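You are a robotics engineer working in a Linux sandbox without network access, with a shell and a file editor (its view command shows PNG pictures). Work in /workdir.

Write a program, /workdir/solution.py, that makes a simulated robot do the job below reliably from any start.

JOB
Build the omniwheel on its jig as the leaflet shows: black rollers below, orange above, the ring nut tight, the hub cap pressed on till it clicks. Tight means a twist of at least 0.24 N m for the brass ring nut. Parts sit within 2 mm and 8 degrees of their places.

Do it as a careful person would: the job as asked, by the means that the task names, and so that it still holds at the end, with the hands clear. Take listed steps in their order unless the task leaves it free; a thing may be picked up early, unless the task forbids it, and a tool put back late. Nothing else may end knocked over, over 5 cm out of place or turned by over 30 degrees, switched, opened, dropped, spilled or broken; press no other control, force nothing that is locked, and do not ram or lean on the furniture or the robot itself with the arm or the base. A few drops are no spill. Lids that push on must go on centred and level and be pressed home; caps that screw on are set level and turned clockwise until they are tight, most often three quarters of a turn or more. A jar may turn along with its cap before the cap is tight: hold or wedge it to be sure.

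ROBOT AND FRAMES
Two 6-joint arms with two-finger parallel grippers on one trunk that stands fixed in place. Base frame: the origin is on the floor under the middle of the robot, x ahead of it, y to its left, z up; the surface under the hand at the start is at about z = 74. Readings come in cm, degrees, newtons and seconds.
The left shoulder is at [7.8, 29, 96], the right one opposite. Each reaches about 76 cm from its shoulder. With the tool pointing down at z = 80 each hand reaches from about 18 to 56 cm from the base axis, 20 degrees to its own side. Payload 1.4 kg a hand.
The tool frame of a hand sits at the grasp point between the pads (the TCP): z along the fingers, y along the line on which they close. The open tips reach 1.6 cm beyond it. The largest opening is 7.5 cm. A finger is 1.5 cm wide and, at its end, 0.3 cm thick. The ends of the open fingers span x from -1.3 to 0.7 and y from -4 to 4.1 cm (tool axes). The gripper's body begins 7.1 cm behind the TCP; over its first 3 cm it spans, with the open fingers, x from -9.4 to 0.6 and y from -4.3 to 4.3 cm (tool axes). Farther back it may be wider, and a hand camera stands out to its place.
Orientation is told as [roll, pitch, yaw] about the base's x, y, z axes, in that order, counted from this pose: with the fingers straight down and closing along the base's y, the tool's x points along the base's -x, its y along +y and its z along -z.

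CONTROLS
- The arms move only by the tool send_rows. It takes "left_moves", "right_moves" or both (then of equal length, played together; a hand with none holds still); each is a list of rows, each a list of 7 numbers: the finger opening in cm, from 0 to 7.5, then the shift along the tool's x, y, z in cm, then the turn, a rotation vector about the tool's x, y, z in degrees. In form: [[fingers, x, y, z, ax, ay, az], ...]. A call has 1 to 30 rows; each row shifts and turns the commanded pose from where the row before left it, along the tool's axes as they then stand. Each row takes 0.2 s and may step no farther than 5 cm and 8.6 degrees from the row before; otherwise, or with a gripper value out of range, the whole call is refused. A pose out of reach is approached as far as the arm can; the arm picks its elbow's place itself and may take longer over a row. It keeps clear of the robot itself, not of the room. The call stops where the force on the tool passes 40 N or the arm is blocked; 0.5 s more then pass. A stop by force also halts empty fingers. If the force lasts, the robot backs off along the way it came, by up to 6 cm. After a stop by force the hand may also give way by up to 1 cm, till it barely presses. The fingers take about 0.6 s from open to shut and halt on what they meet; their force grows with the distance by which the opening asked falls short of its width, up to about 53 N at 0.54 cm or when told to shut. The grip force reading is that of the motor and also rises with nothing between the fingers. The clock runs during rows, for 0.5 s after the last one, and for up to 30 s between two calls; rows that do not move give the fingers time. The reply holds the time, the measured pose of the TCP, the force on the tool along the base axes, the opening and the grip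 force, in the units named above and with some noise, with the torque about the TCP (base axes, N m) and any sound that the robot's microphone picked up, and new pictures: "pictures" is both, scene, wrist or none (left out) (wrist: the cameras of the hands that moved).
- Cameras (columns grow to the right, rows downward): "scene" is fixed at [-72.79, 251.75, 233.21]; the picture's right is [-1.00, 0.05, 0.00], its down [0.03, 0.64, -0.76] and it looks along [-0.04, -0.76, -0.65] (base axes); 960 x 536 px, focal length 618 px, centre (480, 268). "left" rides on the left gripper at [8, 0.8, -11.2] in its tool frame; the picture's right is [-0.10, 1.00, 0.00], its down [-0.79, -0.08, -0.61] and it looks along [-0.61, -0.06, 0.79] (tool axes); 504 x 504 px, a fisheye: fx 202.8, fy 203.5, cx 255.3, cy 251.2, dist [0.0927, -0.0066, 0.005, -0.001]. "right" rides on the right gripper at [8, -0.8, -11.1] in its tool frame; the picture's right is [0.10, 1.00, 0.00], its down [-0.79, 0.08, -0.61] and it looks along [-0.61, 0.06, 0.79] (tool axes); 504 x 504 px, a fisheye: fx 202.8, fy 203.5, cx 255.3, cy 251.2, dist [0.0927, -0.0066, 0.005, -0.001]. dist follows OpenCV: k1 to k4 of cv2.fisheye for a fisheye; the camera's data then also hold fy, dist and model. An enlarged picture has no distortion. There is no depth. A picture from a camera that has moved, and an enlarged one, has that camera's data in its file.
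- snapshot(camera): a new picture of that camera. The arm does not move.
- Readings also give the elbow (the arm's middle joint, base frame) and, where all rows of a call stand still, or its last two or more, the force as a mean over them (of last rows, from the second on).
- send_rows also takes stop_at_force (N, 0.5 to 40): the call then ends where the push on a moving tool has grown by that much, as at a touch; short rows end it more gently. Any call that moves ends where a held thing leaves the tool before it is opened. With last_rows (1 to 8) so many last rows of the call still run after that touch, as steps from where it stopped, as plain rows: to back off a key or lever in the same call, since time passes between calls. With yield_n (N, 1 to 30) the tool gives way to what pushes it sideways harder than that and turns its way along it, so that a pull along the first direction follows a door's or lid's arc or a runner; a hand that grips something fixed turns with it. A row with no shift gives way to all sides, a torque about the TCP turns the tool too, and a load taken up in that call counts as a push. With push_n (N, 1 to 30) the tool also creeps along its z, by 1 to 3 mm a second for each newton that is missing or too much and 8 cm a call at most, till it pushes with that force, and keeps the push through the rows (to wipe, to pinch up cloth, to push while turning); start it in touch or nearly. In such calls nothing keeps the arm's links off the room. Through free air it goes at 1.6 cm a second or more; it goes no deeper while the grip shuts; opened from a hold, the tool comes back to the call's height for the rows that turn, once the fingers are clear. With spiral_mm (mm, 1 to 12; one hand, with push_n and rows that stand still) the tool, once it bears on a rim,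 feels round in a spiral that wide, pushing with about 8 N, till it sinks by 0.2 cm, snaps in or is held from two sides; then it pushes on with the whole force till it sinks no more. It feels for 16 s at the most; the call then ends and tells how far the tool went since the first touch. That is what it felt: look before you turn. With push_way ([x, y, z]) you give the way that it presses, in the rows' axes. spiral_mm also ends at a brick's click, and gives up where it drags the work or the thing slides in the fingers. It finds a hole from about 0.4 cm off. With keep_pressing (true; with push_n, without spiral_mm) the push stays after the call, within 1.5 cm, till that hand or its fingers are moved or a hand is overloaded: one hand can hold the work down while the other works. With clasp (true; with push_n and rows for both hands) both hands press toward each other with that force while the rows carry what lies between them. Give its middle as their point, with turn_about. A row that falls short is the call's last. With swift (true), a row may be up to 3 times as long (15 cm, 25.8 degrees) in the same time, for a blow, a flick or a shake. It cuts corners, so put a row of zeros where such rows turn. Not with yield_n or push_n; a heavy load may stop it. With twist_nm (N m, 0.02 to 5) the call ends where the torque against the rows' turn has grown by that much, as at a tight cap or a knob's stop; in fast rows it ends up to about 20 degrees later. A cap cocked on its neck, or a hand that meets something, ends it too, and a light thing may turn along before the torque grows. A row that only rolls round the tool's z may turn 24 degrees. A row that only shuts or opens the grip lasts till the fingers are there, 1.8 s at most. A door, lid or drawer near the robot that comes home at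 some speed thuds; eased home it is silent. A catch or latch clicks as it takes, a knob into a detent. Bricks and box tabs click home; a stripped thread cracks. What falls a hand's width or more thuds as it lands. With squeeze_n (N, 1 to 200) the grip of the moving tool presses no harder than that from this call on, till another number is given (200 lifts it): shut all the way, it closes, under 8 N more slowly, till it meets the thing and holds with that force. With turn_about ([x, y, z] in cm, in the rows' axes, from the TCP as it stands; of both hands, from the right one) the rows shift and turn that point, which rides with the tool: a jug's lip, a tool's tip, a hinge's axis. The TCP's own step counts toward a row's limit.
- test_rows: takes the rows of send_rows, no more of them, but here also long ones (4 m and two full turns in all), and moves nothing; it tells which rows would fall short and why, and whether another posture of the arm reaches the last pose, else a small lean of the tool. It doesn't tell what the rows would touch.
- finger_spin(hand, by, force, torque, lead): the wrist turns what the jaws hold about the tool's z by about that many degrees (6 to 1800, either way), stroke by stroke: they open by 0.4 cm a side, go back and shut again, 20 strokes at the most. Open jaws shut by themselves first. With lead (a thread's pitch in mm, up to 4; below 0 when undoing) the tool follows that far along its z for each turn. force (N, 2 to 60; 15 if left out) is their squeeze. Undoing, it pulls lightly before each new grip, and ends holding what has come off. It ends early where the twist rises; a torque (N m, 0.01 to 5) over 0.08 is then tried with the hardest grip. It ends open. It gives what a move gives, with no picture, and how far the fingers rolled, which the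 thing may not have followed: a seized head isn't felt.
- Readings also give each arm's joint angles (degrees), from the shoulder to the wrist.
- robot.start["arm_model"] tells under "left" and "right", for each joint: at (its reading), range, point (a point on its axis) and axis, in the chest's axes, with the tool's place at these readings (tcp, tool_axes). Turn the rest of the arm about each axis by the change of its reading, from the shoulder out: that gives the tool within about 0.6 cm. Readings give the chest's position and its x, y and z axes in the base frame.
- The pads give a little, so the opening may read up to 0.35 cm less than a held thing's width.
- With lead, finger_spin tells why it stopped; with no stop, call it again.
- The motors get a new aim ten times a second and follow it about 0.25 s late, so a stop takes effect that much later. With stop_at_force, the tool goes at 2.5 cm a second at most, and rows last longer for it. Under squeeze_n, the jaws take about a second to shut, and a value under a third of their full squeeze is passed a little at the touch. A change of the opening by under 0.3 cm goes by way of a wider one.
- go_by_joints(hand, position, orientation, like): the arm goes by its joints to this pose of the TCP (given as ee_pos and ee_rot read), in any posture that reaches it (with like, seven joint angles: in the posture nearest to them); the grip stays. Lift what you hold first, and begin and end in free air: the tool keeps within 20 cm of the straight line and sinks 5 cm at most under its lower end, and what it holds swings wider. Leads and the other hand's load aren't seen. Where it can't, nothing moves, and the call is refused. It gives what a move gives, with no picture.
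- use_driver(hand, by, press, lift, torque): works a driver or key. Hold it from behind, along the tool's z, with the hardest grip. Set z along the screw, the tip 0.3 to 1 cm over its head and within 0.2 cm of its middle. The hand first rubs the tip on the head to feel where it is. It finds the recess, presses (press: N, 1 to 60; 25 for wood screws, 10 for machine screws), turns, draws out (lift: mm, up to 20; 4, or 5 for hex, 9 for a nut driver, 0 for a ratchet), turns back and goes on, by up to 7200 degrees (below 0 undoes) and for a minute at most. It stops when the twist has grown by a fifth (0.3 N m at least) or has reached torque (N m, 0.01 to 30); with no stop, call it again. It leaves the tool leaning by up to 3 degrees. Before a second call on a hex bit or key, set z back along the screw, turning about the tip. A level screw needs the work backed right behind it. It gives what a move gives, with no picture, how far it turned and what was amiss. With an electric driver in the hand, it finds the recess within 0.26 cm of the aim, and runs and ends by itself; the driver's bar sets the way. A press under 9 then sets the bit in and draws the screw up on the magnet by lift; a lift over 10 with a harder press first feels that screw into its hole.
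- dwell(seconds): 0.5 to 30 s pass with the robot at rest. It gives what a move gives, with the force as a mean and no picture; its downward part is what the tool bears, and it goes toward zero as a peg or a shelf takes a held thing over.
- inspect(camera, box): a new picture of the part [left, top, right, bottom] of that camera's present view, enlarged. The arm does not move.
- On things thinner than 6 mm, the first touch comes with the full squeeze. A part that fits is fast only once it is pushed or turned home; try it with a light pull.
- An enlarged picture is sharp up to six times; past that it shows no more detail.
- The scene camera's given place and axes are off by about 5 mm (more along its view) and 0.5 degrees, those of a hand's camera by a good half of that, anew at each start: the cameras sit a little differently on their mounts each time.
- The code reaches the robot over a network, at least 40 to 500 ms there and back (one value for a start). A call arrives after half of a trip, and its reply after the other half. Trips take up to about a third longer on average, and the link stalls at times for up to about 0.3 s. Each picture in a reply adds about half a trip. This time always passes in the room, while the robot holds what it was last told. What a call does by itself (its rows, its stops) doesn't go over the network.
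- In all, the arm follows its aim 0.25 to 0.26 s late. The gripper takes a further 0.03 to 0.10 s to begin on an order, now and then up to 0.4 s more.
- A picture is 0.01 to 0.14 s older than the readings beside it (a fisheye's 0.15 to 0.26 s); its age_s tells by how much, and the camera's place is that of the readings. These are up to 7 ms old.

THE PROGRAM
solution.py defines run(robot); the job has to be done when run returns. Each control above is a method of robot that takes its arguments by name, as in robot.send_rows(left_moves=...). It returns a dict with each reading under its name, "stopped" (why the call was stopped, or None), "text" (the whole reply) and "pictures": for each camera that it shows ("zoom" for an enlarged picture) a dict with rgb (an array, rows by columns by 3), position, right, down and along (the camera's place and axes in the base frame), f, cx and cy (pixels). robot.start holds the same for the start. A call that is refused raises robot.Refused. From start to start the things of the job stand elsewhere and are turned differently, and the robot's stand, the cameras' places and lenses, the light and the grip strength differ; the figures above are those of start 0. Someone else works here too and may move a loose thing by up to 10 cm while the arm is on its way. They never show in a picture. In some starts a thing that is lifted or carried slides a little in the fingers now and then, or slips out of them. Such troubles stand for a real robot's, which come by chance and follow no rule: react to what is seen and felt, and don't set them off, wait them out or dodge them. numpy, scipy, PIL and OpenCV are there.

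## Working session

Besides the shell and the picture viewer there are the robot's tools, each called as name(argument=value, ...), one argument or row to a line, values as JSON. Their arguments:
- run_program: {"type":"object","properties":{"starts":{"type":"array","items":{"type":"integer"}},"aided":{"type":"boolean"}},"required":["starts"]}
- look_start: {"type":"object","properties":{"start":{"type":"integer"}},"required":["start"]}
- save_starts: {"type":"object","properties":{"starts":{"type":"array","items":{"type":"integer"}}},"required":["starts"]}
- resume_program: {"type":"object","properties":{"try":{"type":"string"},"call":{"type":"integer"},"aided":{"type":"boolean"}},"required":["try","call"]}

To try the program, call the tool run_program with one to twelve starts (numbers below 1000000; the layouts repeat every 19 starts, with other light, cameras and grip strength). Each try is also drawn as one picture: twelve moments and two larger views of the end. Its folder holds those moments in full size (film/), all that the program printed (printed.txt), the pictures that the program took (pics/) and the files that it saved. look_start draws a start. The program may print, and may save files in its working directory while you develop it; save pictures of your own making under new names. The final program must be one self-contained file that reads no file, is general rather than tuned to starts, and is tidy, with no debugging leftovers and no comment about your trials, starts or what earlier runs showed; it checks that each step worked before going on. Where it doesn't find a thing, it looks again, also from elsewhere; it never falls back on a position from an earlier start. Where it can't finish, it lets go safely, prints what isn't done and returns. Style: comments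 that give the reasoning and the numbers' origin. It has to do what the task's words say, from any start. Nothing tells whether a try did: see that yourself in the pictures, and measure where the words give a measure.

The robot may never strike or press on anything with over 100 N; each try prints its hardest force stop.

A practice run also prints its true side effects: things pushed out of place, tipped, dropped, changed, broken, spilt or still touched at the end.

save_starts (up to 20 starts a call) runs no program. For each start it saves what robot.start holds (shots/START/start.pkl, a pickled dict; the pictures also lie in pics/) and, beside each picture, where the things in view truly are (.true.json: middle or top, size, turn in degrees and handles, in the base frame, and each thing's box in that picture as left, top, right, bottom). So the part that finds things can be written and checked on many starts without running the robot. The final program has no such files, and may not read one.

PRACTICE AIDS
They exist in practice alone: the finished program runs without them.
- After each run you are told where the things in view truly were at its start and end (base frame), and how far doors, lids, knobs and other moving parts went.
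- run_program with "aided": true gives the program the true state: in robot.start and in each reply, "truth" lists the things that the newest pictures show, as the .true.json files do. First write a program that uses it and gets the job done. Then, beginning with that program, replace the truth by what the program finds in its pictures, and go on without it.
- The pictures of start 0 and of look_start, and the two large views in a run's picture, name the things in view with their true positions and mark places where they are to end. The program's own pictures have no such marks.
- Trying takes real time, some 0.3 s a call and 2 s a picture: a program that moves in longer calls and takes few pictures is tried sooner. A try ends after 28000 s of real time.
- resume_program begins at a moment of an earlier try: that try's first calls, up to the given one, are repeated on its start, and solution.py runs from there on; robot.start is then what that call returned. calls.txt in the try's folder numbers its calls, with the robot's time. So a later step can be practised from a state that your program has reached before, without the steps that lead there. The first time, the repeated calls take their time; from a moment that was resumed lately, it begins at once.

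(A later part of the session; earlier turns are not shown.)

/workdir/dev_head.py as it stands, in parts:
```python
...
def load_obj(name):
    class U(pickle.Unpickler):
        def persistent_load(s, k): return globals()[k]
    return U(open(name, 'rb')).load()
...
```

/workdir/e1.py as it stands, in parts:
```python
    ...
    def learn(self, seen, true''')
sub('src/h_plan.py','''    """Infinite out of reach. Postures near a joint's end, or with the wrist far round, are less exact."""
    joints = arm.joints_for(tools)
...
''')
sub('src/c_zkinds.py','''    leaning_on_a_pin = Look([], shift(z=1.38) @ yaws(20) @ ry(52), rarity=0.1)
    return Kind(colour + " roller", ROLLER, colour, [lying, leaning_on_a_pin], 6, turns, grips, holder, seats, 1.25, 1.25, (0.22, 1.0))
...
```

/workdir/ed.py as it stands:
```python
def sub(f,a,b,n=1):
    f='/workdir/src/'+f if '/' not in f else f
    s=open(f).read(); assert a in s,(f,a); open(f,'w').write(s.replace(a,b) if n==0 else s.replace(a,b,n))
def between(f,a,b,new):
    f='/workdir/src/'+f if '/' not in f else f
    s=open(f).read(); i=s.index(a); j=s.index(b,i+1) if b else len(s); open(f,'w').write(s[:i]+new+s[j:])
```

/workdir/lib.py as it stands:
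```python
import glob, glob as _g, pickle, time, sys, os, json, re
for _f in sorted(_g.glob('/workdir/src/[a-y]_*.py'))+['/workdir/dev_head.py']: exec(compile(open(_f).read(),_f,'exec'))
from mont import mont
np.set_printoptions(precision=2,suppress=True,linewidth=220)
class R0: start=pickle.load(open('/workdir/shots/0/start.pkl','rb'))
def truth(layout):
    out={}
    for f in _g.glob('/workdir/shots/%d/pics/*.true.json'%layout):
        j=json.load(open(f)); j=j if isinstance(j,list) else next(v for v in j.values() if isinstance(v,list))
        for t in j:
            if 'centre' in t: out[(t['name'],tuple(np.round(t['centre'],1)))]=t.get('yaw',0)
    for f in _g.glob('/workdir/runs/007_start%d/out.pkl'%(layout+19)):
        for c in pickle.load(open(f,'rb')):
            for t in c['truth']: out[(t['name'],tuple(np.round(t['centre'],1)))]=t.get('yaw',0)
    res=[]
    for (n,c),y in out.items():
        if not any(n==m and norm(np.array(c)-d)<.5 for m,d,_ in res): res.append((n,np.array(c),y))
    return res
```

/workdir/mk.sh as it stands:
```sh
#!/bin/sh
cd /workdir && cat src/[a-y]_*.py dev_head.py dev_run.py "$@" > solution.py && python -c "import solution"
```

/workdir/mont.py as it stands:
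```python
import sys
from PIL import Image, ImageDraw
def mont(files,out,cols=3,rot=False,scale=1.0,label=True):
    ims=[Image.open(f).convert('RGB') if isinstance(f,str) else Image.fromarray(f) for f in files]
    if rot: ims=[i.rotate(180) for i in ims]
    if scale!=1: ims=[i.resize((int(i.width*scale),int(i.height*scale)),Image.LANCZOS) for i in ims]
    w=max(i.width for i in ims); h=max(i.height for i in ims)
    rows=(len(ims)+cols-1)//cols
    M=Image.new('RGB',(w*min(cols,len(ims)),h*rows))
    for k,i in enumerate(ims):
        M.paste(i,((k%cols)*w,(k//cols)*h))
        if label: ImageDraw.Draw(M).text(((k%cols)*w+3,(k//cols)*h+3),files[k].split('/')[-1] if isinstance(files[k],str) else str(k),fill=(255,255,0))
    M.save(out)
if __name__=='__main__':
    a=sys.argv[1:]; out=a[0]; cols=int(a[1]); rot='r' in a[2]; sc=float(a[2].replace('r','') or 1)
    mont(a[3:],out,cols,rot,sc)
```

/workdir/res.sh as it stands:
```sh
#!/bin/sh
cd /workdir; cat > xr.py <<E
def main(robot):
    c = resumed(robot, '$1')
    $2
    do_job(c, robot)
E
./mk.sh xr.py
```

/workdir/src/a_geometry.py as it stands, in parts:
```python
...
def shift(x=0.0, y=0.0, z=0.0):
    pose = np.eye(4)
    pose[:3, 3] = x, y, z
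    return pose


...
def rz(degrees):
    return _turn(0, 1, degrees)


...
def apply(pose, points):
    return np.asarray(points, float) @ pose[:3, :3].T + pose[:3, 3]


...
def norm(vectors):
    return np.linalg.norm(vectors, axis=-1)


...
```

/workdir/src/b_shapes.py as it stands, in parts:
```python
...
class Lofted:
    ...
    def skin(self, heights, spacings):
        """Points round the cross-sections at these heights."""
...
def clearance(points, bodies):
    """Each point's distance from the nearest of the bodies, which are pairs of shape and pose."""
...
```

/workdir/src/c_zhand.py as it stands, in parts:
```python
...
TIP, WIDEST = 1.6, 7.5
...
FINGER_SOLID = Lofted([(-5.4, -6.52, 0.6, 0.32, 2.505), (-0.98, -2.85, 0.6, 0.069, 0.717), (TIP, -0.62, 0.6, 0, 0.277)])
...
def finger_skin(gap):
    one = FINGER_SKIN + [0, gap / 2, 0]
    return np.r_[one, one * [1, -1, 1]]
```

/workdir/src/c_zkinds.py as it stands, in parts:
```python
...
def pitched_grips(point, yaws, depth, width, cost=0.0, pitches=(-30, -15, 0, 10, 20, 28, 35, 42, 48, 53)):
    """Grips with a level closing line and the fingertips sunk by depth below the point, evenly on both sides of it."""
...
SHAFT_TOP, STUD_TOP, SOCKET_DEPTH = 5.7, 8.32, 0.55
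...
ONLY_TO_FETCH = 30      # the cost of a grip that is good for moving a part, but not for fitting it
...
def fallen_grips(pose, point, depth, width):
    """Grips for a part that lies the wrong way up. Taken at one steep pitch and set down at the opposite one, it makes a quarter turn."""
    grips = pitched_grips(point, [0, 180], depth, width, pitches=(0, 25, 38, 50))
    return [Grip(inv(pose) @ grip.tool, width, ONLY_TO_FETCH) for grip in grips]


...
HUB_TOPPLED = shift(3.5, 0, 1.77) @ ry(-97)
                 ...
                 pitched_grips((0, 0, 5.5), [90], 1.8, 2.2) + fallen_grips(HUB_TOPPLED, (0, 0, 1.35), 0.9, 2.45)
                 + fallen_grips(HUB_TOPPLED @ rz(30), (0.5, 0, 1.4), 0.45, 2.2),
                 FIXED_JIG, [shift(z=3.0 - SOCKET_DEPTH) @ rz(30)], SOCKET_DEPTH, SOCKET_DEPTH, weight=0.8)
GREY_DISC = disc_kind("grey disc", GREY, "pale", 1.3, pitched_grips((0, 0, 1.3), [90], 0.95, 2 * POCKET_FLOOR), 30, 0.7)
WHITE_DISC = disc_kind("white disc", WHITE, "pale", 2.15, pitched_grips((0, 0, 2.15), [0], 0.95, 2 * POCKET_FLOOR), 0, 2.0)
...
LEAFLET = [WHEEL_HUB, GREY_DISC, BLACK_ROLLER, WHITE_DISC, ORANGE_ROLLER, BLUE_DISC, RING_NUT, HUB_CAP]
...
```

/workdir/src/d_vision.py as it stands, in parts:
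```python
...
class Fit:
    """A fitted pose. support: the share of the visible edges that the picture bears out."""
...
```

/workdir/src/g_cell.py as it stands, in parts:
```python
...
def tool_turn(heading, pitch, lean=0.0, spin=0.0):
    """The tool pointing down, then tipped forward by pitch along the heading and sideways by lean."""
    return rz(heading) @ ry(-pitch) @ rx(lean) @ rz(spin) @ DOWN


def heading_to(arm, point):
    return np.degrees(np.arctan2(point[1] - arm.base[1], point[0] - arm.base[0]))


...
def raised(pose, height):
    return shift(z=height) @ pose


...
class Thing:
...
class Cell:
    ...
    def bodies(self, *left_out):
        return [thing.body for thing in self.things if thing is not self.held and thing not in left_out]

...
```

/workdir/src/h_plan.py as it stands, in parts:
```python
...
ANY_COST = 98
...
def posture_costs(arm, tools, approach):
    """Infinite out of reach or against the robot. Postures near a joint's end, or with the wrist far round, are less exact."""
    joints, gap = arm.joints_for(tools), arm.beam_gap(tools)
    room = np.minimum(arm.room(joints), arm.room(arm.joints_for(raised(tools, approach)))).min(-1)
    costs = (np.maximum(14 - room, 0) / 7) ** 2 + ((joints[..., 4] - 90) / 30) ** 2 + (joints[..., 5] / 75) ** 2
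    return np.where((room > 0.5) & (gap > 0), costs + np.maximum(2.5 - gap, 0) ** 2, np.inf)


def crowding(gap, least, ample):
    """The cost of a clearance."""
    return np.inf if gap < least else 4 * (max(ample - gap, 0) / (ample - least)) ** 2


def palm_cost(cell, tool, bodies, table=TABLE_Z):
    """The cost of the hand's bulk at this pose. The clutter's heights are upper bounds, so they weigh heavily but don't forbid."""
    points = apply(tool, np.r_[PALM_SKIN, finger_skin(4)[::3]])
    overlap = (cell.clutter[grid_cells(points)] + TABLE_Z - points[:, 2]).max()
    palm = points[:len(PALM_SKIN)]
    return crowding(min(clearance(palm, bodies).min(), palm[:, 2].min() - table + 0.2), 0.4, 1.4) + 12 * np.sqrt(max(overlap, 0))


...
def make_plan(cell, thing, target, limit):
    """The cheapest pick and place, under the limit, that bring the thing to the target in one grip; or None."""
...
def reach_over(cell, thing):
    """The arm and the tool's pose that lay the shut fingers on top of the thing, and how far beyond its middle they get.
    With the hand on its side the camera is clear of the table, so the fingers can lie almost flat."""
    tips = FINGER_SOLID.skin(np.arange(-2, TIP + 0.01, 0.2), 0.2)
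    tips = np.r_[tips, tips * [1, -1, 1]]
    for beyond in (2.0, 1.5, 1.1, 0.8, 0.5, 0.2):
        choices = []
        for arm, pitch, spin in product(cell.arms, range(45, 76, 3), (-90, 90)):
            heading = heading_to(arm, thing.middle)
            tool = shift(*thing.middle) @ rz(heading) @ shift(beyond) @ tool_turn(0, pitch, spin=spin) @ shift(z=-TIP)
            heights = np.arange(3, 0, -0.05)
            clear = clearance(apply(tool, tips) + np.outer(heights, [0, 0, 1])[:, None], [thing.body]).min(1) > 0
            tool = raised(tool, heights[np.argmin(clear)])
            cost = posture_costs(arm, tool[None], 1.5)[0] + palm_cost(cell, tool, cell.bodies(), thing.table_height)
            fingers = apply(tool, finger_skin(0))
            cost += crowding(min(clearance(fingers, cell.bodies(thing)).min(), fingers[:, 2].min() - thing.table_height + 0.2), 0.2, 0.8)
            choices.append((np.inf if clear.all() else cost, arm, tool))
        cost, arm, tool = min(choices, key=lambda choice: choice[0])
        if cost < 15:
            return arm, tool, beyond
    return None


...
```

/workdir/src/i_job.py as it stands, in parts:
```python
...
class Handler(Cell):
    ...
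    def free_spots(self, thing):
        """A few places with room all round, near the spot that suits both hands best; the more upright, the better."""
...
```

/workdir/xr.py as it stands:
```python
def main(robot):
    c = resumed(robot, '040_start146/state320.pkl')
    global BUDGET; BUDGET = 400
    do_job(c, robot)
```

View /workdir/m.jpg

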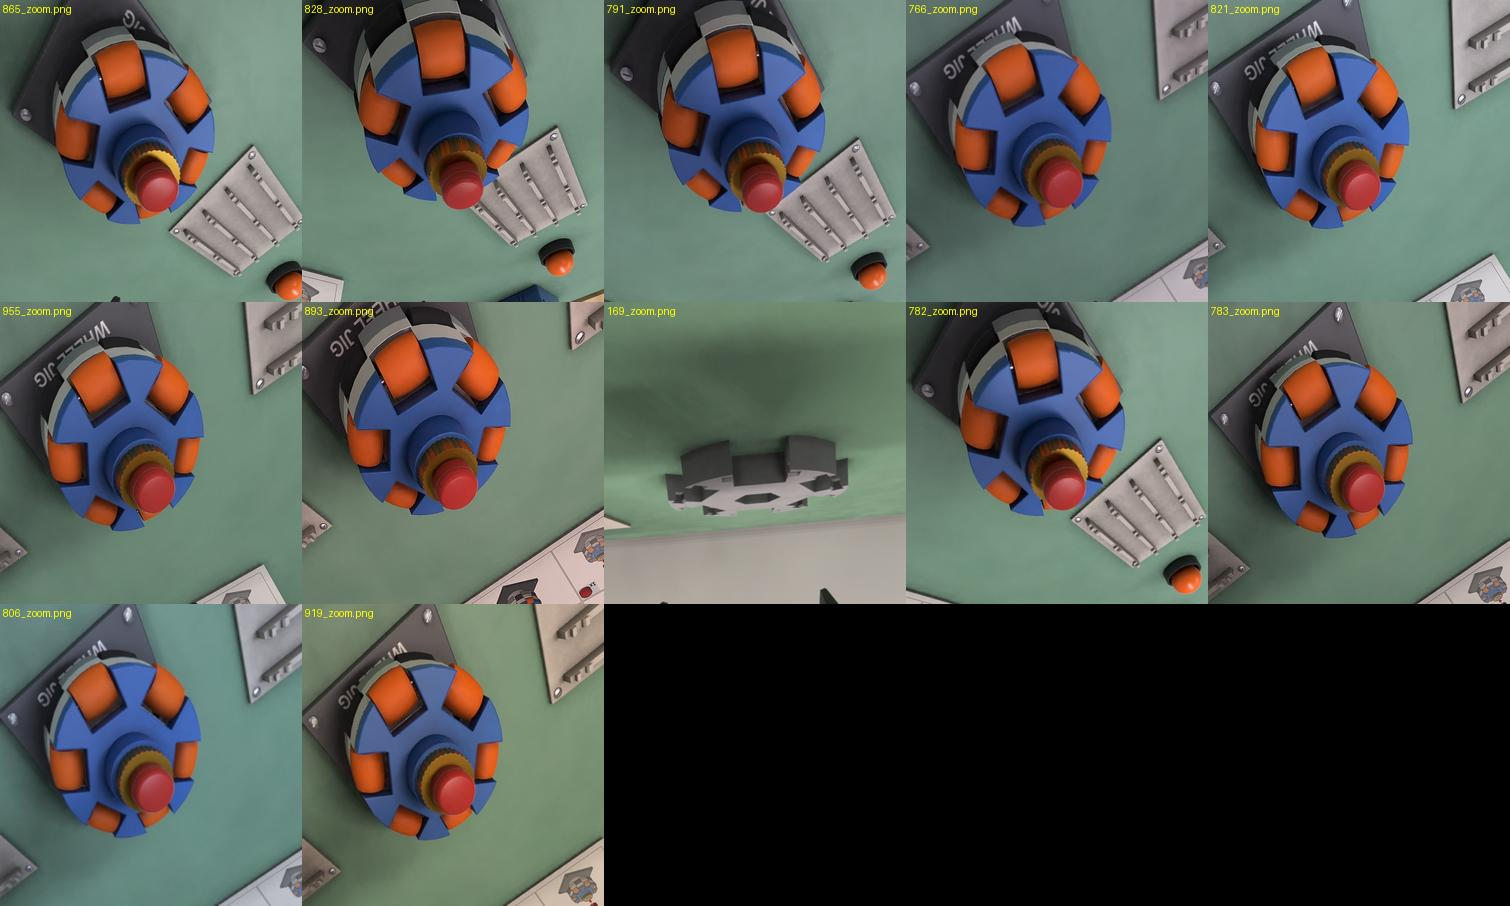

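```bash
cd /workdir && cat > t42.py <<'E'
from lib import *
NOTES=open('/dev/null','w')
far={}
for l in range(19):
    for n,cc,y in truth(l):
        far.setdefault(n,[]).append(round(float(np.hypot(cc[0]-6,abs(cc[1])-30)),1))
for n in far: print(n, sorted(far[n])[::-1][:8])
c,thing,target=load_obj('runs/051_start209/plan136.pkl')
c.things=[c.jig,thing]; c.clutter[:]=0
for kind in LEAFLET:
  for yaw in (0,30):
    res=''
    for d in range(62,80):
        t=Thing(kind,Fit(shift(6+d,30,74)@rz(yaw)@kind.looks[0].poses[0],np.eye(6))); c.things[1]=t
        p=make_plan(c,t,c.free_spots(t),ANY_COST)
        r=None if p else reach_over(c,t)
        res+=' %d:%s'%(d,'P' if p else 'r%.1f'%r[2] if r else '-')
    print(kind.name,yaw,res)
E
python t42.py 2>&1 | grep -v "PLAN\|REACH"; grep -l "REACH" runs/0[3-5]*/notes.txt | tr '\n' ' '; grep -h -A0 "REACH" runs/04*/notes.txt runs/050*/notes.txt | cut -c1-120 | head -30
```

```text
wheel hub [62.7, 58.8, 58.6, 57.5, 57.0, 55.7, 55.4, 54.4]
grey lower disc [68.8, 68.6, 67.2, 66.6, 66.0, 65.3, 64.1, 63.9]
white middle disc [63.7, 63.7, 63.4, 62.8, 62.7, 61.6, 61.4, 60.9]
blue top disc [70.3, 67.6, 64.4, 63.7, 63.6, 63.4, 63.2, 62.6]
black barrel roller [74.6, 68.5, 67.9, 67.8, 67.6, 67.6, 67.0, 66.7]
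orange barrel roller [71.0, 70.0, 69.3, 68.3, 67.2, 66.0, 65.8, 65.7]
brass ring nut [54.3, 53.7, 49.5, 45.4, 45.2, 35.8, 35.8, 34.0]
red hub cap [60.5, 58.6, 53.1, 49.2]
orange ball [43.9, 43.2]
leaflet [86.1, 83.4]
tape measure [54.8, 53.2]
notebook [75.7]
hub 0  62:P 63:P 64:P 65:P 66:P 67:r2.0 68:r2.0 69:r2.0 70:r2.0 71:r2.0 72:r2.0 73:r2.0 74:r1.5 75:r0.5 76:- 77:- 78:- 79:-
hub 30  62:P 63:P 64:P 65:P 66:P 67:P 68:P 69:r2.0 70:r2.0 71:r2.0 72:r2.0 73:r2.0 74:r1.5 75:r0.5 76:- 77:- 78:- 79:-
grey disc 0  62:P 63:P 64:P 65:P 66:P 67:P 68:P 69:r2.0 70:r2.0 71:r2.0 72:r1.5 73:r0.5 74:- 75:- 76:- 77:- 78:- 79:-
grey disc 30  62:P 63:P 64:P 65:P 66:P 67:P 68:P 69:P 70:P 71:P 72:r1.5 73:r0.5 74:- 75:- 76:- 77:- 78:- 79:-
black roller 0  62:P 63:P 64:P 65:P 66:P 67:P 68:r2.0 69:r2.0 70:r2.0 71:r2.0 72:r2.0 73:r1.1 74:r0.2 75:- 76:- 77:- 78:- 79:-
black roller 30  62:P 63:P 64:P 65:P 66:P 67:P 68:P 69:P 70:P 71:r2.0 72:r2.0 73:r1.1 74:r0.2 75:- 76:- 77:- 78:- 79:-
white disc 0  62:P 63:P 64:P 65:P 66:P 67:P 68:P 69:P 70:P 71:P 72:r2.0 73:r1.1 74:r0.2 75:- 76:- 77:- 78:- 79:-
white disc 30  62:P 63:P 64:P 65:P 66:P 67:P 68:P 69:r2.0 70:r2.0 71:r2.0 72:r2.0 73:r1.1 74:r0.2 75:- 76:- 77:- 78:- 79:-
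orange roller 0  62:P 63:P 64:P 65:P 66:P 67:P 68:r2.0 69:r2.0 70:r2.0 71:r2.0 72:r2.0 73:r1.1 74:r0.2 75:- 76:- 77:- 78:- 79:-
orange roller 30  62:P 63:P 64:P 65:P 66:P 67:P 68:P 69:P 70:P 71:r2.0 72:r2.0 73:r1.1 74:r0.2 75:- 76:- 77:- 78:- 79:-
blue disc 0  62:P 63:P 64:P 65:P 66:P 67:P 68:P 69:P 70:P 71:P 72:r2.0 73:r1.5 74:r0.5 75:- 76:- 77:- 78:- 79:-
blue disc 30  62:P 63:P 64:P 65:P 66:P 67:P 68:P 69:r2.0 70:r2.0 71:r2.0 72:r2.0 73:r1.5 74:r0.5 75:- 76:- 77:- 78:- 79:-
ring nut 0  62:P 63:P 64:P 65:P 66:P 67:P 68:r2.0 69:r2.0 70:r2.0 71:r2.0 72:r1.1 73:- 74:- 75:- 76:- 77:- 78:- 79:-
ring nut 30  62:P 63:P 64:P 65:P 66:P 67:P 68:r2.0 69:r2.0 70:r2.0 71:r2.0 72:r1.1 73:- 74:- 75:- 76:- 77:- 78:- 79:-
hub cap 0  62:P 63:P 64:P 65:P 66:P 67:P 68:r2.0 69:r2.0 70:r2.0 71:r2.0 72:r1.5 73:r0.8 74:- 75:- 76:- 77:- 78:- 79:-
hub cap 30  62:P 63:P 64:P 65:P 66:P 67:P 68:r2.0 69:r2.0 70:r2.0 71:r2.0 72:r1.5 73:r0.8 74:- 75:- 76:- 77:- 78:- 79:-
runs/032_start15/notes.txt runs/032_start2/notes.txt runs/032_start3/notes.txt runs/032_start5/notes.txt runs/032_start6/notes.txt runs/033_start11/notes.txt runs/033_start12/notes.txt runs/033_start16/notes.txt runs/033_start2/notes.txt runs/033_start7/notes.txt runs/033_start9/notes.txt runs/037_start11/notes.txt runs/037_start13/notes.txt runs/037_start18/notes.txt runs/038_start100/notes.txt runs/038_start106/notes.txt runs/038_start107/notes.txt runs/038_start108/notes.txt runs/039_start117/notes.txt runs/039_start127/notes.txt runs/040_start119/notes.txt runs/040_start121/notes.txt runs/040_start125/notes.txt runs/040_start126/notes.txt runs/040_start136/notes.txt runs/040_start146/notes.txt runs/041_start146/notes.txt runs/042_start157/notes.txt runs/042_start165/notes.txt runs/047_start163/notes.txt runs/047_start164/notes.txt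 runs/048_start1000/notes.txt runs/048_start176/notes.txt runs/048_start184/notes.txt runs/049_start171/notes.txt runs/049_start178/notes.txt runs/049_start182/notes.txt runs/049_start183/notes.txt runs/050_start193/notes.txt runs/050_start195/notes.txt runs/050_start203/notes.txt runs/051_start197/notes.txt runs/051_start201/notes.txt runs/051_start202/notes.txt runs/051_start209/notes.txt runs/051_start214/notes.txt [505 1014] REACH orange roller [65.08  4.15 75.  ] axis 16.91 ('left', np.float64(48.0), 2.0)
--
[513 1035] REACH orange roller [63.19  5.37 75.04] axis 27.92 ('left', np.float64(45.0), 2.0)
--
[320 561] REACH black roller [62.89  6.22 75.07] axis 37.19 ('left', np.float64(45.0), 2.0)
--
[490 901] REACH orange roller [67.83 -1.97 74.97] axis 17.27 ('left', np.float64(59.999999999999986), 2.0)
--
[708 1424] REACH hub cap [67.97  5.82 74.64] axis 21.02 ('left', np.float64(50.99999999999997), 2.0)
--
[612 1157] REACH blue disc [72.04 -5.28 75.43] axis 10.95 ('right', np.float64(72.0), 2.0)
--
[524 965] REACH orange roller [ 72.67 -11.37  75.22] axis -78.95 None
--
[269 423] REACH black roller [81.38 29.86 74.98] axis -55.3 ('left', np.float64(68.99999999999999), 0.8)
--
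[278 443] REACH black roller [80.83 29.53 75.17] axis -58.51 ('left', np.float64(68.99999999999999), 1.5)
--
[287 463] REACH black roller [79.69 28.98 75.17] axis -68.26 ('left', np.float64(65.99999999999999), 2.0)
--
[296 482] REACH black roller [77.94 28.7  75.15] axis -81.73 ('left', np.float64(65.99999999999999), 2.0)
--
[322 528] REACH black roller [57.32  5.04 75.18] axis -39.03 ('right', np.float64(56.999999999999986), 2.0)
--
[530 921] REACH orange roller [65.16  4.19 75.1 ] axis 17.01 ('left', np.float64(48.0), 2.0)
--
[257 420] REACH black roller [81.3  29.82 74.92] axis -54.93 ('left', np.float64(65.99999999999999), 0.8)
--
[265 438] REACH black roller [80.64 29.79 75.07] axis -58.97 ('left', np.float64(68.99999999999999), 1.5)
--
```

```bash
cd /workdir && python - <<'E'
from ed import *
sub('src/h_plan.py','''    for beyond in (2.0, 1.5, 1.1, 0.8, 0.5, 0.2):
        choices = []
        for arm, pitch, spin in product(cell.arms, range(45, 76, 3), (-90, 90)):
            heading = heading_to(arm, thing.middle)
            tool = shift(*thing.middle) @ rz(heading) @ shift(beyond) @ tool_turn(0, pitch, spin=spin) @ shift(z=-TIP)
''','''    # A disc whose middle is out of reach can still be touched on its nearest tooth.
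    rim = apply(thing.pose, thing.kind.shape.edges[:, :3]) - thing.middle
    for beyond in (2.0, 1.5, 1.1, 0.8, 0.5, 0.2, *np.arange(-1.5, 0.6 - norm(rim[:, :2]).max(), -0.5)):
        choices = []
        for arm, pitch, spin, aside in product(cell.arms, range(45, 76, 3), (-90, 90), (0, -1.7, 1.7) if beyond < 0 else [0]):
            heading = heading_to(arm, thing.middle)
            tool = shift(*thing.middle) @ rz(heading) @ shift(beyond, aside) @ tool_turn(0, pitch, spin=spin) @ shift(z=-TIP)
''')
sub('src/h_plan.py','choices.append((np.inf if clear.all() else cost, arm, tool))','choices.append((np.inf if clear.all() else cost + abs(aside), arm, tool))')
sub('src/c_zkinds.py','''                 + fallen_grips(HUB_TOPPLED @ rz(30), (0.5, 0, 1.4), 0.45, 2.2),
''','''                 + fallen_grips(HUB_TOPPLED @ rz(30), (0.5, 0, 1.4), 0.45, 2.2)
                 + pitched_grips((0, 0, STUD_TOP), [0, 20, 40], 1.8, 1.54, ONLY_TO_FETCH, (55, 63, 70)),
''')
E
sed -i 's/range(62,80)/range(66,81)/; s/for kind in LEAFLET:/for kind in LEAFLET[:2]+[WHITE_DISC,BLUE_DISC]:/; s/for yaw in (0,30)/for yaw in (0,15,30)/' t42.py; time python t42.py 2>&1 | grep -v "PLAN\|REACH" | tail -12; grep -A8 "REACH blue" runs/04*/notes.txt | cut -c1-190; cat res.sh
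```

```text
Still running in the background as job /tmp/bash_jobs.1000/40e032de80aa (pid 19531).
```

```bash
cd /workdir; top -bn1 | head -12; kill -- -$(cat /tmp/bash_jobs.1000/40e032de80aa/pid); cat > t43.py <<'E'
from lib import *
NOTES=open('/dev/null','w')
c,thing,target=load_obj('runs/051_start209/plan136.pkl')
t=time.time(); r=reach_over(c,thing); print(r and (r[0].name,r[1],r[2]),time.time()-t)
E
timeout 200 python t43.py
```

```text
top - 07:15:38 up 18:27,  0 users,  load average: 1.99, 1.87, 1.95
Tasks: 84 total, 2 running, 82 sleep, 0 d-sleep, 0 stopped, 0 zombie
%Cpu(s): 81.8 us, 15.9 sy,  0.0 ni,  0.0 id,  0.0 wa,  0.0 hi,  0.0 si,  2.3 st 
MiB Mem :   3984.8 total,   3199.3 free,    516.5 used,    565.1 buff/cache     
MiB Swap:      0.0 total,      0.0 free,      0.0 used.   3468.2 avail Mem 

  PID USER      PR  NI    VIRT    RES    SHR S  %CPU  %MEM     TIME+ COMMAND
19535 agent     20   0  522256 136960  49912 R 200.0   3.4  17:51.00 python3.13
19556 agent     20   0    8484   5608   3352 R   4.8   0.1   0:00.01 top
    1 root      10 -10   68448  15716  10068 S   0.0   0.4   7:27.18 process_a+
    2 root      20   0       0      0      0 S   0.0   0.0   0:00.02 kthreadd
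    3 root      20   0       0      0      0 S   0.0   0.0   0:00.00 pool_work+
 REACH grey disc [81.1  35.48 74.75] axis -3.33 ('left', np.float64(68.99999999999999), np.float64(-1.5))
('left', array([[-0.07,  0.36,  0.93, 78.11],
       [ 1.  ,  0.03,  0.07, 35.26],
       [-0.  ,  0.93, -0.36, 76.22],
       [ 0.  ,  0.  ,  0.  ,  1.  ]]), np.float64(-1.5)) 7.196584463119507
```

```bash
cd /workdir && python - <<'E'
from ed import *
between('src/h_plan.py','def reach_over(cell, thing):','def widest_stroke', '''def touch_cost(cell, thing, arm, tool):
    """What it costs to lay the shut fingers on the thing from over this pose, and their pose at the touch."""
    heights = np.arange(3, 0, -0.05)
    if posture_costs(arm, raised(tool, heights[0])[None], 0)[0] == np.inf:
        return np.inf, None
    tips = FINGER_SOLID.skin(np.arange(-2, TIP + 0.01, 0.2), 0.2)
    tips = apply(tool, np.r_[tips, tips * [1, -1, 1]])
    clear = clearance(tips + np.outer(heights, [0, 0, 1])[:, None], [thing.body]).min(1) > 0
    tool = raised(tool, heights[np.argmin(clear)])
    fingers = apply(tool, finger_skin(0))
    cost = posture_costs(arm, tool[None], 1.5)[0] + palm_cost(cell, tool, cell.bodies(), thing.table_height)
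    cost += crowding(min(clearance(fingers, cell.bodies(thing)).min(), fingers[:, 2].min() - thing.table_height + 0.2), 0.2, 0.8)
    return np.inf if clear.all() else cost, tool


def reach_over(cell, thing):
    """The arm and the tool's pose that lay the shut fingers on top of the thing, and how far beyond its middle they get.
    With the hand on its side the camera is clear of the table, so the fingers can lie almost flat.
    A disc whose middle is out of reach even so can still be touched on its nearest tooth."""
    radius = norm((apply(thing.pose, thing.kind.shape.edges[:, :3]) - thing.middle)[:, :2]).max()
    for beyond in (2.0, 1.5, 1.1, 0.8, 0.5, 0.2, *np.arange(-1.5, 0.6 - radius, -0.5)):
        choices = []
        for arm, pitch, spin, aside in product(cell.arms, range(45, 76, 3), (-90, 90), (0, -1.7, 1.7) if beyond < 0 else [0]):
            spot = shift(*thing.middle) @ rz(heading_to(arm, thing.middle)) @ shift(beyond, aside)
            cost, tool = touch_cost(cell, thing, arm, spot @ tool_turn(0, pitch, spin=spin) @ shift(z=-TIP))
            choices.append((cost + abs(aside), arm, tool))
        cost, arm, tool = min(choices, key=lambda choice: choice[0])
        if cost < 15:
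            return arm, tool, beyond
    return None


''')
E
grep -n -B3 -A3 "def widest_stroke" src/h_plan.py; timeout 100 python t43.py; cat res.sh; sed -i 's/range(66,81)/range(67,81,2)/; s/(0,15,30)/(0,30)/; s/LEAFLET\[:2\]+\[WHITE_DISC,BLUE_DISC\]/LEAFLET[:2]+[BLUE_DISC]/' t42.py; timeout 200 python t42.py 2>&1 | grep -v "PLAN\|REACH" | tail -6;  grep -A8 "REACH blue" runs/04*/notes.txt | cut -c1-190
```

```text
152-    return None
153-
154-
155:def widest_stroke(cell, nut):
156-    """The arm, the grip and the first and last yaw of the longest clockwise stroke round the nut.
157-    The more upright the hand, the less the twist pulls the wheel sideways."""
158-    choices, angles = [], np.arange(0, 121, 8)
 REACH grey disc [81.1  35.48 74.75] axis -3.33 ('left', np.float64(68.99999999999999), np.float64(-1.5))
('left', array([[-0.07,  0.36,  0.93, 78.11],
       [ 1.  ,  0.03,  0.07, 35.26],
       [-0.  ,  0.93, -0.36, 76.22],
       [ 0.  ,  0.  ,  0.  ,  1.  ]]), np.float64(-1.5)) 0.6989848613739014
#!/bin/sh
cd /workdir; cat > xr.py <<E
def main(robot):
    c = resumed(robot, '$1')
    $2
    do_job(c, robot)
E
./mk.sh xr.py
hub 0  67:P 69:P 71:P 73:r2.0 75:r0.5 77:- 79:-
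hub 30  67:P 69:P 71:P 73:r2.0 75:r0.5 77:- 79:-
grey disc 0  67:P 69:r2.0 71:r2.0 73:r0.5 75:r-1.5 77:r-3.5 79:-
grey disc 30  67:P 69:P 71:P 73:r0.5 75:r-1.5 77:r-3.5 79:-
blue disc 0  67:P 69:P 71:P 73:r1.5 75:r-1.5 77:- 79:-
blue disc 30  67:P 69:r2.0 71:r2.0 73:r1.5 75:r-1.5 77:- 79:-
runs/040_start126/notes.txt:[612 1157] REACH blue disc [72.04 -5.28 75.43] axis 10.95 ('right', np.float64(72.0), 2.0)
runs/040_start126/notes.txt-[614 1162]  refine blue disc right True sup 0.63 moved [-0.13 -0.03  0.07 -0.08  0.24  0.18] at [71.91 -5.3  74.24]
runs/040_start126/notes.txt-[615 1164]     glide [-0.18  0.15 -0.94] err [-0.09  0.04  0.03] rot 0.08 F [ 1.2  0.3 -0.7] Tz 0.0
runs/040_start126/notes.txt-[616 1167]     push 2 F [1.1 0.8 1.9] T [-0.01 -0.01 -0.02] yaw -158.95 lag [ 0.94  0.54  2.87  1.34 -4.29  0.18] z 77.49 gap 0.0
runs/040_start126/notes.txt-[616 1167]     glide [ 0.09 -0.04 -0.43] err [-0.04  0.09  0.05] rot 0.24 F [1.1 0.8 1.9] Tz -0.02
runs/040_start126/notes.txt-[617 1171]     push 2 F [-1.1 -1.4  2.1] T [ 0.05 -0.03  0.02] yaw -159.4 lag [ 0.98  0.38  2.44  1.27 -3.87 -0.12] z 77.29 gap 0.0
runs/040_start126/notes.txt-[617 1171]     glide [-3.7  -1.49 -0.05] err [-0.03 -0.04 -0.15] rot 0.26 F [-1.1 -1.4  2.1] Tz 0.02
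runs/040_start126/notes.txt-[618 1174]     glide [0.  0.  1.5] err [ 0.02  0.02 -0.06] rot 0.2 F [0.8 0.8 0.3] Tz -0.01
runs/040_start126/notes.txt-[620 1178]  refine blue disc right True sup 0.7 moved [-0.74 -0.34 -0.02  0.11 -0.08 -1.01] at [69.3  -6.35 74.22]
--
runs/047_start164/notes.txt:[501 1073] REACH blue disc [71.96 -5.   75.43] axis 10.86 ('right', np.float64(72.0), 2.0)
runs/047_start164/notes.txt-[503 1079]  refine blue disc right True sup 0.59 moved [-0.11 -0.2   0.   -0.03  0.26  0.02] at [71.85 -5.2  74.18]
runs/047_start164/notes.txt-[504 1082]     glide [-0.15  0.07 -0.87] err [ 0.05 -0.05  0.1 ] rot 0.14 F [ 2.3  0.9 -1.1] Tz -0.01
runs/047_start164/notes.txt-[505 1085]     push 2 F [4.1 2.1 1. ] T [-0.03  0.06  0.03] yaw -159.02 lag [ 1.05  0.41  2.94  1.33 -4.23 -0.12] z 77.49 gap 0.0
runs/047_start164/notes.txt-[505 1085]     glide [-0.05  0.05 -0.5 ] err [ 0.04 -0.01  0.12] rot 0.11 F [4.1 2.1 1. ] Tz 0.03
runs/047_start164/notes.txt-[506 1089]     push 2 F [-0.1 -0.6  2.4] T [0.01 0.   0.04] yaw -159.75 lag [ 0.85  0.37  2.47  1.47 -3.63  0.03] z 77.24 gap 0.0
runs/047_start164/notes.txt-[506 1089]     glide [-3.79 -1.4  -0.12] err [-0.15 -0.05 -0.13] rot 0.49 F [-0.1 -0.6  2.4] Tz 0.04
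runs/047_start164/notes.txt-[507 1092]     glide [0.  0.  1.5] err [-0.11 -0.07 -0.13] rot 0.21 F [-0.5  0.5  0.5] Tz 0.02
runs/047_start164/notes.txt-[509 1096]  refine blue disc right True sup 0.66 moved [-0.92 -0.2   0.04  0.08 -0.16 -0.38] at [69.07 -6.11 74.22]
--
runs/048_start1000/notes.txt:[540 859] REACH blue disc [71.97 -5.27 75.14] axis 10.85 ('right', np.float64(72.0), 2.0)
runs/048_start1000/notes.txt-[542 864]  refine blue disc right True sup 0.59 moved [-0.17 -0.21  0.12  0.    0.37  0.17] at [71.81 -5.48 74.01]
runs/048_start1000/notes.txt-[543 866]     glide [-0.18 -0.04 -0.47] err [-0.03 -0.03 -0.32] rot 0.36 F [-6.  -2.   2.5] Tz 0.01
runs/048_start1000/notes.txt-[544 868]     glide [0.03 0.03 0.32] err [-0.09  0.   -0.28] rot 0.1 F [0.4 0.3 0.8] Tz -0.02
runs/048_start1000/notes.txt-[545 869]     glide [ 0.09 -0.    0.28] err [-0.1   0.   -0.23] rot 0.12 F [ 2.7  1.2 -2. ] Tz -0.03
runs/048_start1000/notes.txt-[546 870]     glide [ 0.1  -0.    0.23] err [-0.11  0.01 -0.18] rot 0.11 F [ 6.9  2.8 -2.7] Tz 0.01
runs/048_start1000/notes.txt-[547 871]     glide [ 0.11 -0.01  0.18] err [-0.09 -0.01 -0.15] rot 0.11 F [ 1.   0.5 -2.3] Tz 0.0
runs/048_start1000/notes.txt-[548 872]     glide [0.09 0.01 0.15] err [-0.08  0.03 -0.21] rot 0.2 F [-0.6  0.2  0.2] Tz -0.02
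runs/048_start1000/notes.txt-[549 874]     glide [ 0.08 -0.03  0.21] err [-0.06  0.03 -0.18] rot 0.2 F [-0.4 -0.2  0.5] Tz -0.02
--
runs/049_start183/notes.txt:[614 1002] REACH blue disc [71.95 -5.12 75.39] axis 10.78 ('right', np.float64(72.0), 2.0)
runs/049_start183/notes.txt-[616 1008]  refine blue disc right True sup 0.61 moved [-0.13 -0.1   0.09 -0.04  0.29  0.12] at [71.83 -5.22 74.24]
runs/049_start183/notes.txt-[617 1009]     glide [-0.17  0.18 -0.79] err [-0.01 -0.25 -0.14] rot 0.31 F [-7.5 -3.9  3.5] Tz -0.02
runs/049_start183/notes.txt-[618 1011]     glide [0.01 0.25 0.14] err [ 0.04 -0.15 -0.03] rot 0.22 F [ 4.4  2.  -2.6] Tz -0.03
runs/049_start183/notes.txt-[619 1012]     glide [-0.04  0.15  0.03] err [ 0.04 -0.15  0.07] rot 0.18 F [ 4.9  1.6 -2.4] Tz -0.02
runs/049_start183/notes.txt-[620 1013]     glide [-0.04  0.15 -0.07] err [0.01 0.01 0.02] rot 0.17 F [-3.1 -2.3  1.6] Tz 0.0
runs/049_start183/notes.txt-[621 1015]     push 2 F [2.1 1.1 0.6] T [ 0.04 -0.08  0.  ] yaw -159.32 lag [ 1.    0.46  2.94  1.43 -4.19 -0.01] z 77.51 gap 0.0
runs/049_start183/notes.txt-[621 1015]     glide [-0.01 -0.01 -0.42] err [-0.01  0.05  0.08] rot 0.09 F [2.1 1.1 0.6] Tz 0.0
runs/049_start183/notes.txt-[622 1019]     push 2 F [ 0.8 -0.6  1.5] T [0.   0.02 0.05] yaw -159.57 lag [ 1.05  0.43  2.62  1.43 -3.88 -0.04] z 77.43 gap 0.0
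```

```bash
cd /workdir && ./res.sh 051_start209/state132.pkl "global BUDGET; BUDGET = 130"; grep -n "BUDGET" dev_head.py | head
```

```text
6:LOG = []; BUDGET = 1400
15:            if s.n >= BUDGET: raise RuntimeError('call budget used up')
```

resume_program(
  try="051_start209",
  call=132,
)

```text
start 209: the program ran to its end; ended at 197 s after 0 calls; force stops 0; side effects: none; picture: runs/052_start209/film.png
truly, at the start (base frame, cm): wheel hub middle [60.4, 8.2, 78.2], turned -154.0 degrees; grey lower disc middle [74.6, 32.0, 74.6], turned -1.0 degrees; white middle disc middle [60.3, 24.7, 75.1], turned 103.0 degrees; blue top disc middle [60.0, -1.3, 75.3], turned -87.0 degrees; black barrel roller middle [35.8, 6.2, 75.0], turned 169.0 degrees; black barrel roller middle [59.1, 36.0, 75.0], turned -117.0 degrees; black barrel roller middle [52.9, 11.5, 75.8], turned -1.0 degrees; black barrel roller middle [46.3, -0.6, 75.0], turned -13.0 degrees; black barrel roller middle [57.5, 41.9, 75.0], turned -35.0 degrees; orange barrel roller middle [70.1, -1.9, 75.0], turned -172.0 degrees; orange barrel roller middle [51.3, -28.9, 75.0], turned 74.0 degrees; orange barrel roller middle [57.0, -17.2, 75.0], turned -19.0 degrees; orange barrel roller middle [33.8, -14.8, 75.0], turned -138.0 degrees; orange barrel roller middle [59.0, -27.6, 75.0], turned 57.0 degrees; orange barrel roller middle [38.8, 10.9, 75.0], turned -120.0 degrees; brass ring nut middle [50.1, -19.3, 74.4], turned -64.0 degrees
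truly, at the end (base frame, cm): wheel hub middle [48.0, 10.0, 80.6], turned -150.0 degrees; grey lower disc middle [82.5, 34.4, 74.6], turned -1.0 degrees; white middle disc middle [32.9, 18.8, 75.1], turned 98.0 degrees; blue top disc middle [60.0, -1.3, 75.3], turned -87.0 degrees; black barrel roller middle [35.8, 6.2, 75.0], turned 169.0 degrees; black barrel roller middle [59.1, 36.0, 75.0], turned -117.0 degrees; black barrel roller middle [37.7, -0.7, 75.0], turned -42.0 degrees; black barrel roller middle [46.3, -0.6, 75.0], turned -13.0 degrees; black barrel roller middle [57.5, 41.9, 75.0], turned -35.0 degrees; orange barrel roller middle [70.1, -1.9, 75.0], turned -172.0 degrees; orange barrel roller middle [51.3, -28.9, 75.0], turned 74.0 degrees; orange barrel roller middle [57.0, -17.2, 75.0], turned -19.0 degrees; orange barrel roller middle [33.8, -14.8, 75.0], turned -138.0 degrees; orange barrel roller middle [59.0, -27.6, 75.0], turned 57.0 degrees; orange barrel roller middle [38.8, 10.9, 75.0], turned -120.0 degrees; brass ring nut middle [50.1, -19.3, 74.4], turned -64.0 degrees
^^^^^^^^^^^^^^^^^^^^^^^^^^^^^^^^^^^^^^^^^^^^^^
  File "solution.py", line 2243, in call
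    if s.n >= BUDGET: raise RuntimeError('call budget used up')
                      ^^^^^^^^^^^^^^^^^^^^^^^^^^^^^^^^^^^^^^^^^
RuntimeError: call budget used up
```

```bash
cd /workdir && ./res.sh 051_start209/state132.pkl "global BUDGET; BUDGET = 250"; wc -l src/*.py | tail -1
```

```text
  2228 total
```

resume_program(
  try="051_start209",
  call=132,
)

```text
start 209: the program ran to its end; ended at 425 s after 118 calls; force stops 0; side effects: none; picture: runs/053_start209/film.png
truly, at the start (base frame, cm): wheel hub middle [60.4, 8.2, 78.2], turned -154.0 degrees; grey lower disc middle [74.6, 32.0, 74.6], turned -1.0 degrees; white middle disc middle [60.3, 24.7, 75.1], turned 103.0 degrees; blue top disc middle [60.0, -1.3, 75.3], turned -87.0 degrees; black barrel roller middle [35.8, 6.2, 75.0], turned 169.0 degrees; black barrel roller middle [59.1, 36.0, 75.0], turned -117.0 degrees; black barrel roller middle [52.9, 11.5, 75.8], turned -1.0 degrees; black barrel roller middle [46.3, -0.6, 75.0], turned -13.0 degrees; black barrel roller middle [57.5, 41.9, 75.0], turned -35.0 degrees; orange barrel roller middle [70.1, -1.9, 75.0], turned -172.0 degrees; orange barrel roller middle [51.3, -28.9, 75.0], turned 74.0 degrees; orange barrel roller middle [57.0, -17.2, 75.0], turned -19.0 degrees; orange barrel roller middle [33.8, -14.8, 75.0], turned -138.0 degrees; orange barrel roller middle [59.0, -27.6, 75.0], turned 57.0 degrees; orange barrel roller middle [38.8, 10.9, 75.0], turned -120.0 degrees; brass ring nut middle [50.1, -19.3, 74.4], turned -64.0 degrees
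truly, at the end (base frame, cm): wheel hub middle [48.0, 10.0, 80.6], turned -149.0 degrees; grey lower disc middle [48.1, 10.0, 77.7], turned -29.0 degrees; white middle disc middle [32.9, 18.8, 75.1], turned 98.0 degrees; blue top disc middle [60.0, -1.3, 75.3], turned -87.0 degrees; black barrel roller middle [46.3, -0.6, 75.0], turned -13.0 degrees; orange barrel roller middle [70.1, -1.9, 75.0], turned -172.0 degrees; orange barrel roller middle [51.3, -28.9, 75.0], turned 74.0 degrees; orange barrel roller middle [57.0, -17.2, 75.0], turned -19.0 degrees; orange barrel roller middle [33.8, -14.8, 75.0], turned -138.0 degrees; orange barrel roller middle [59.0, -27.6, 75.0], turned 57.0 degrees; brass ring nut middle [50.1, -19.3, 74.4], turned -64.0 degrees; red hub cap middle [32.3, -4.6, 74.6], turned 111.0 degrees; leaflet middle [84.8, 2.1, 87.3], turned -88.0 degrees; tape measure middle [57.0, -40.0, 77.3], turned -60.0 degrees; orange ball middle [49.0, 44.0, 76.5], turned -90.0 degrees
^^^^^^^^^^^^^^^^^^^^^^^^^^^^^^^^^^^^^^^^^^^^^^
  File "solution.py", line 2243, in call
    if s.n >= BUDGET: raise RuntimeError('call budget used up')
                      ^^^^^^^^^^^^^^^^^^^^^^^^^^^^^^^^^^^^^^^^^
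RuntimeError: call budget used up
```

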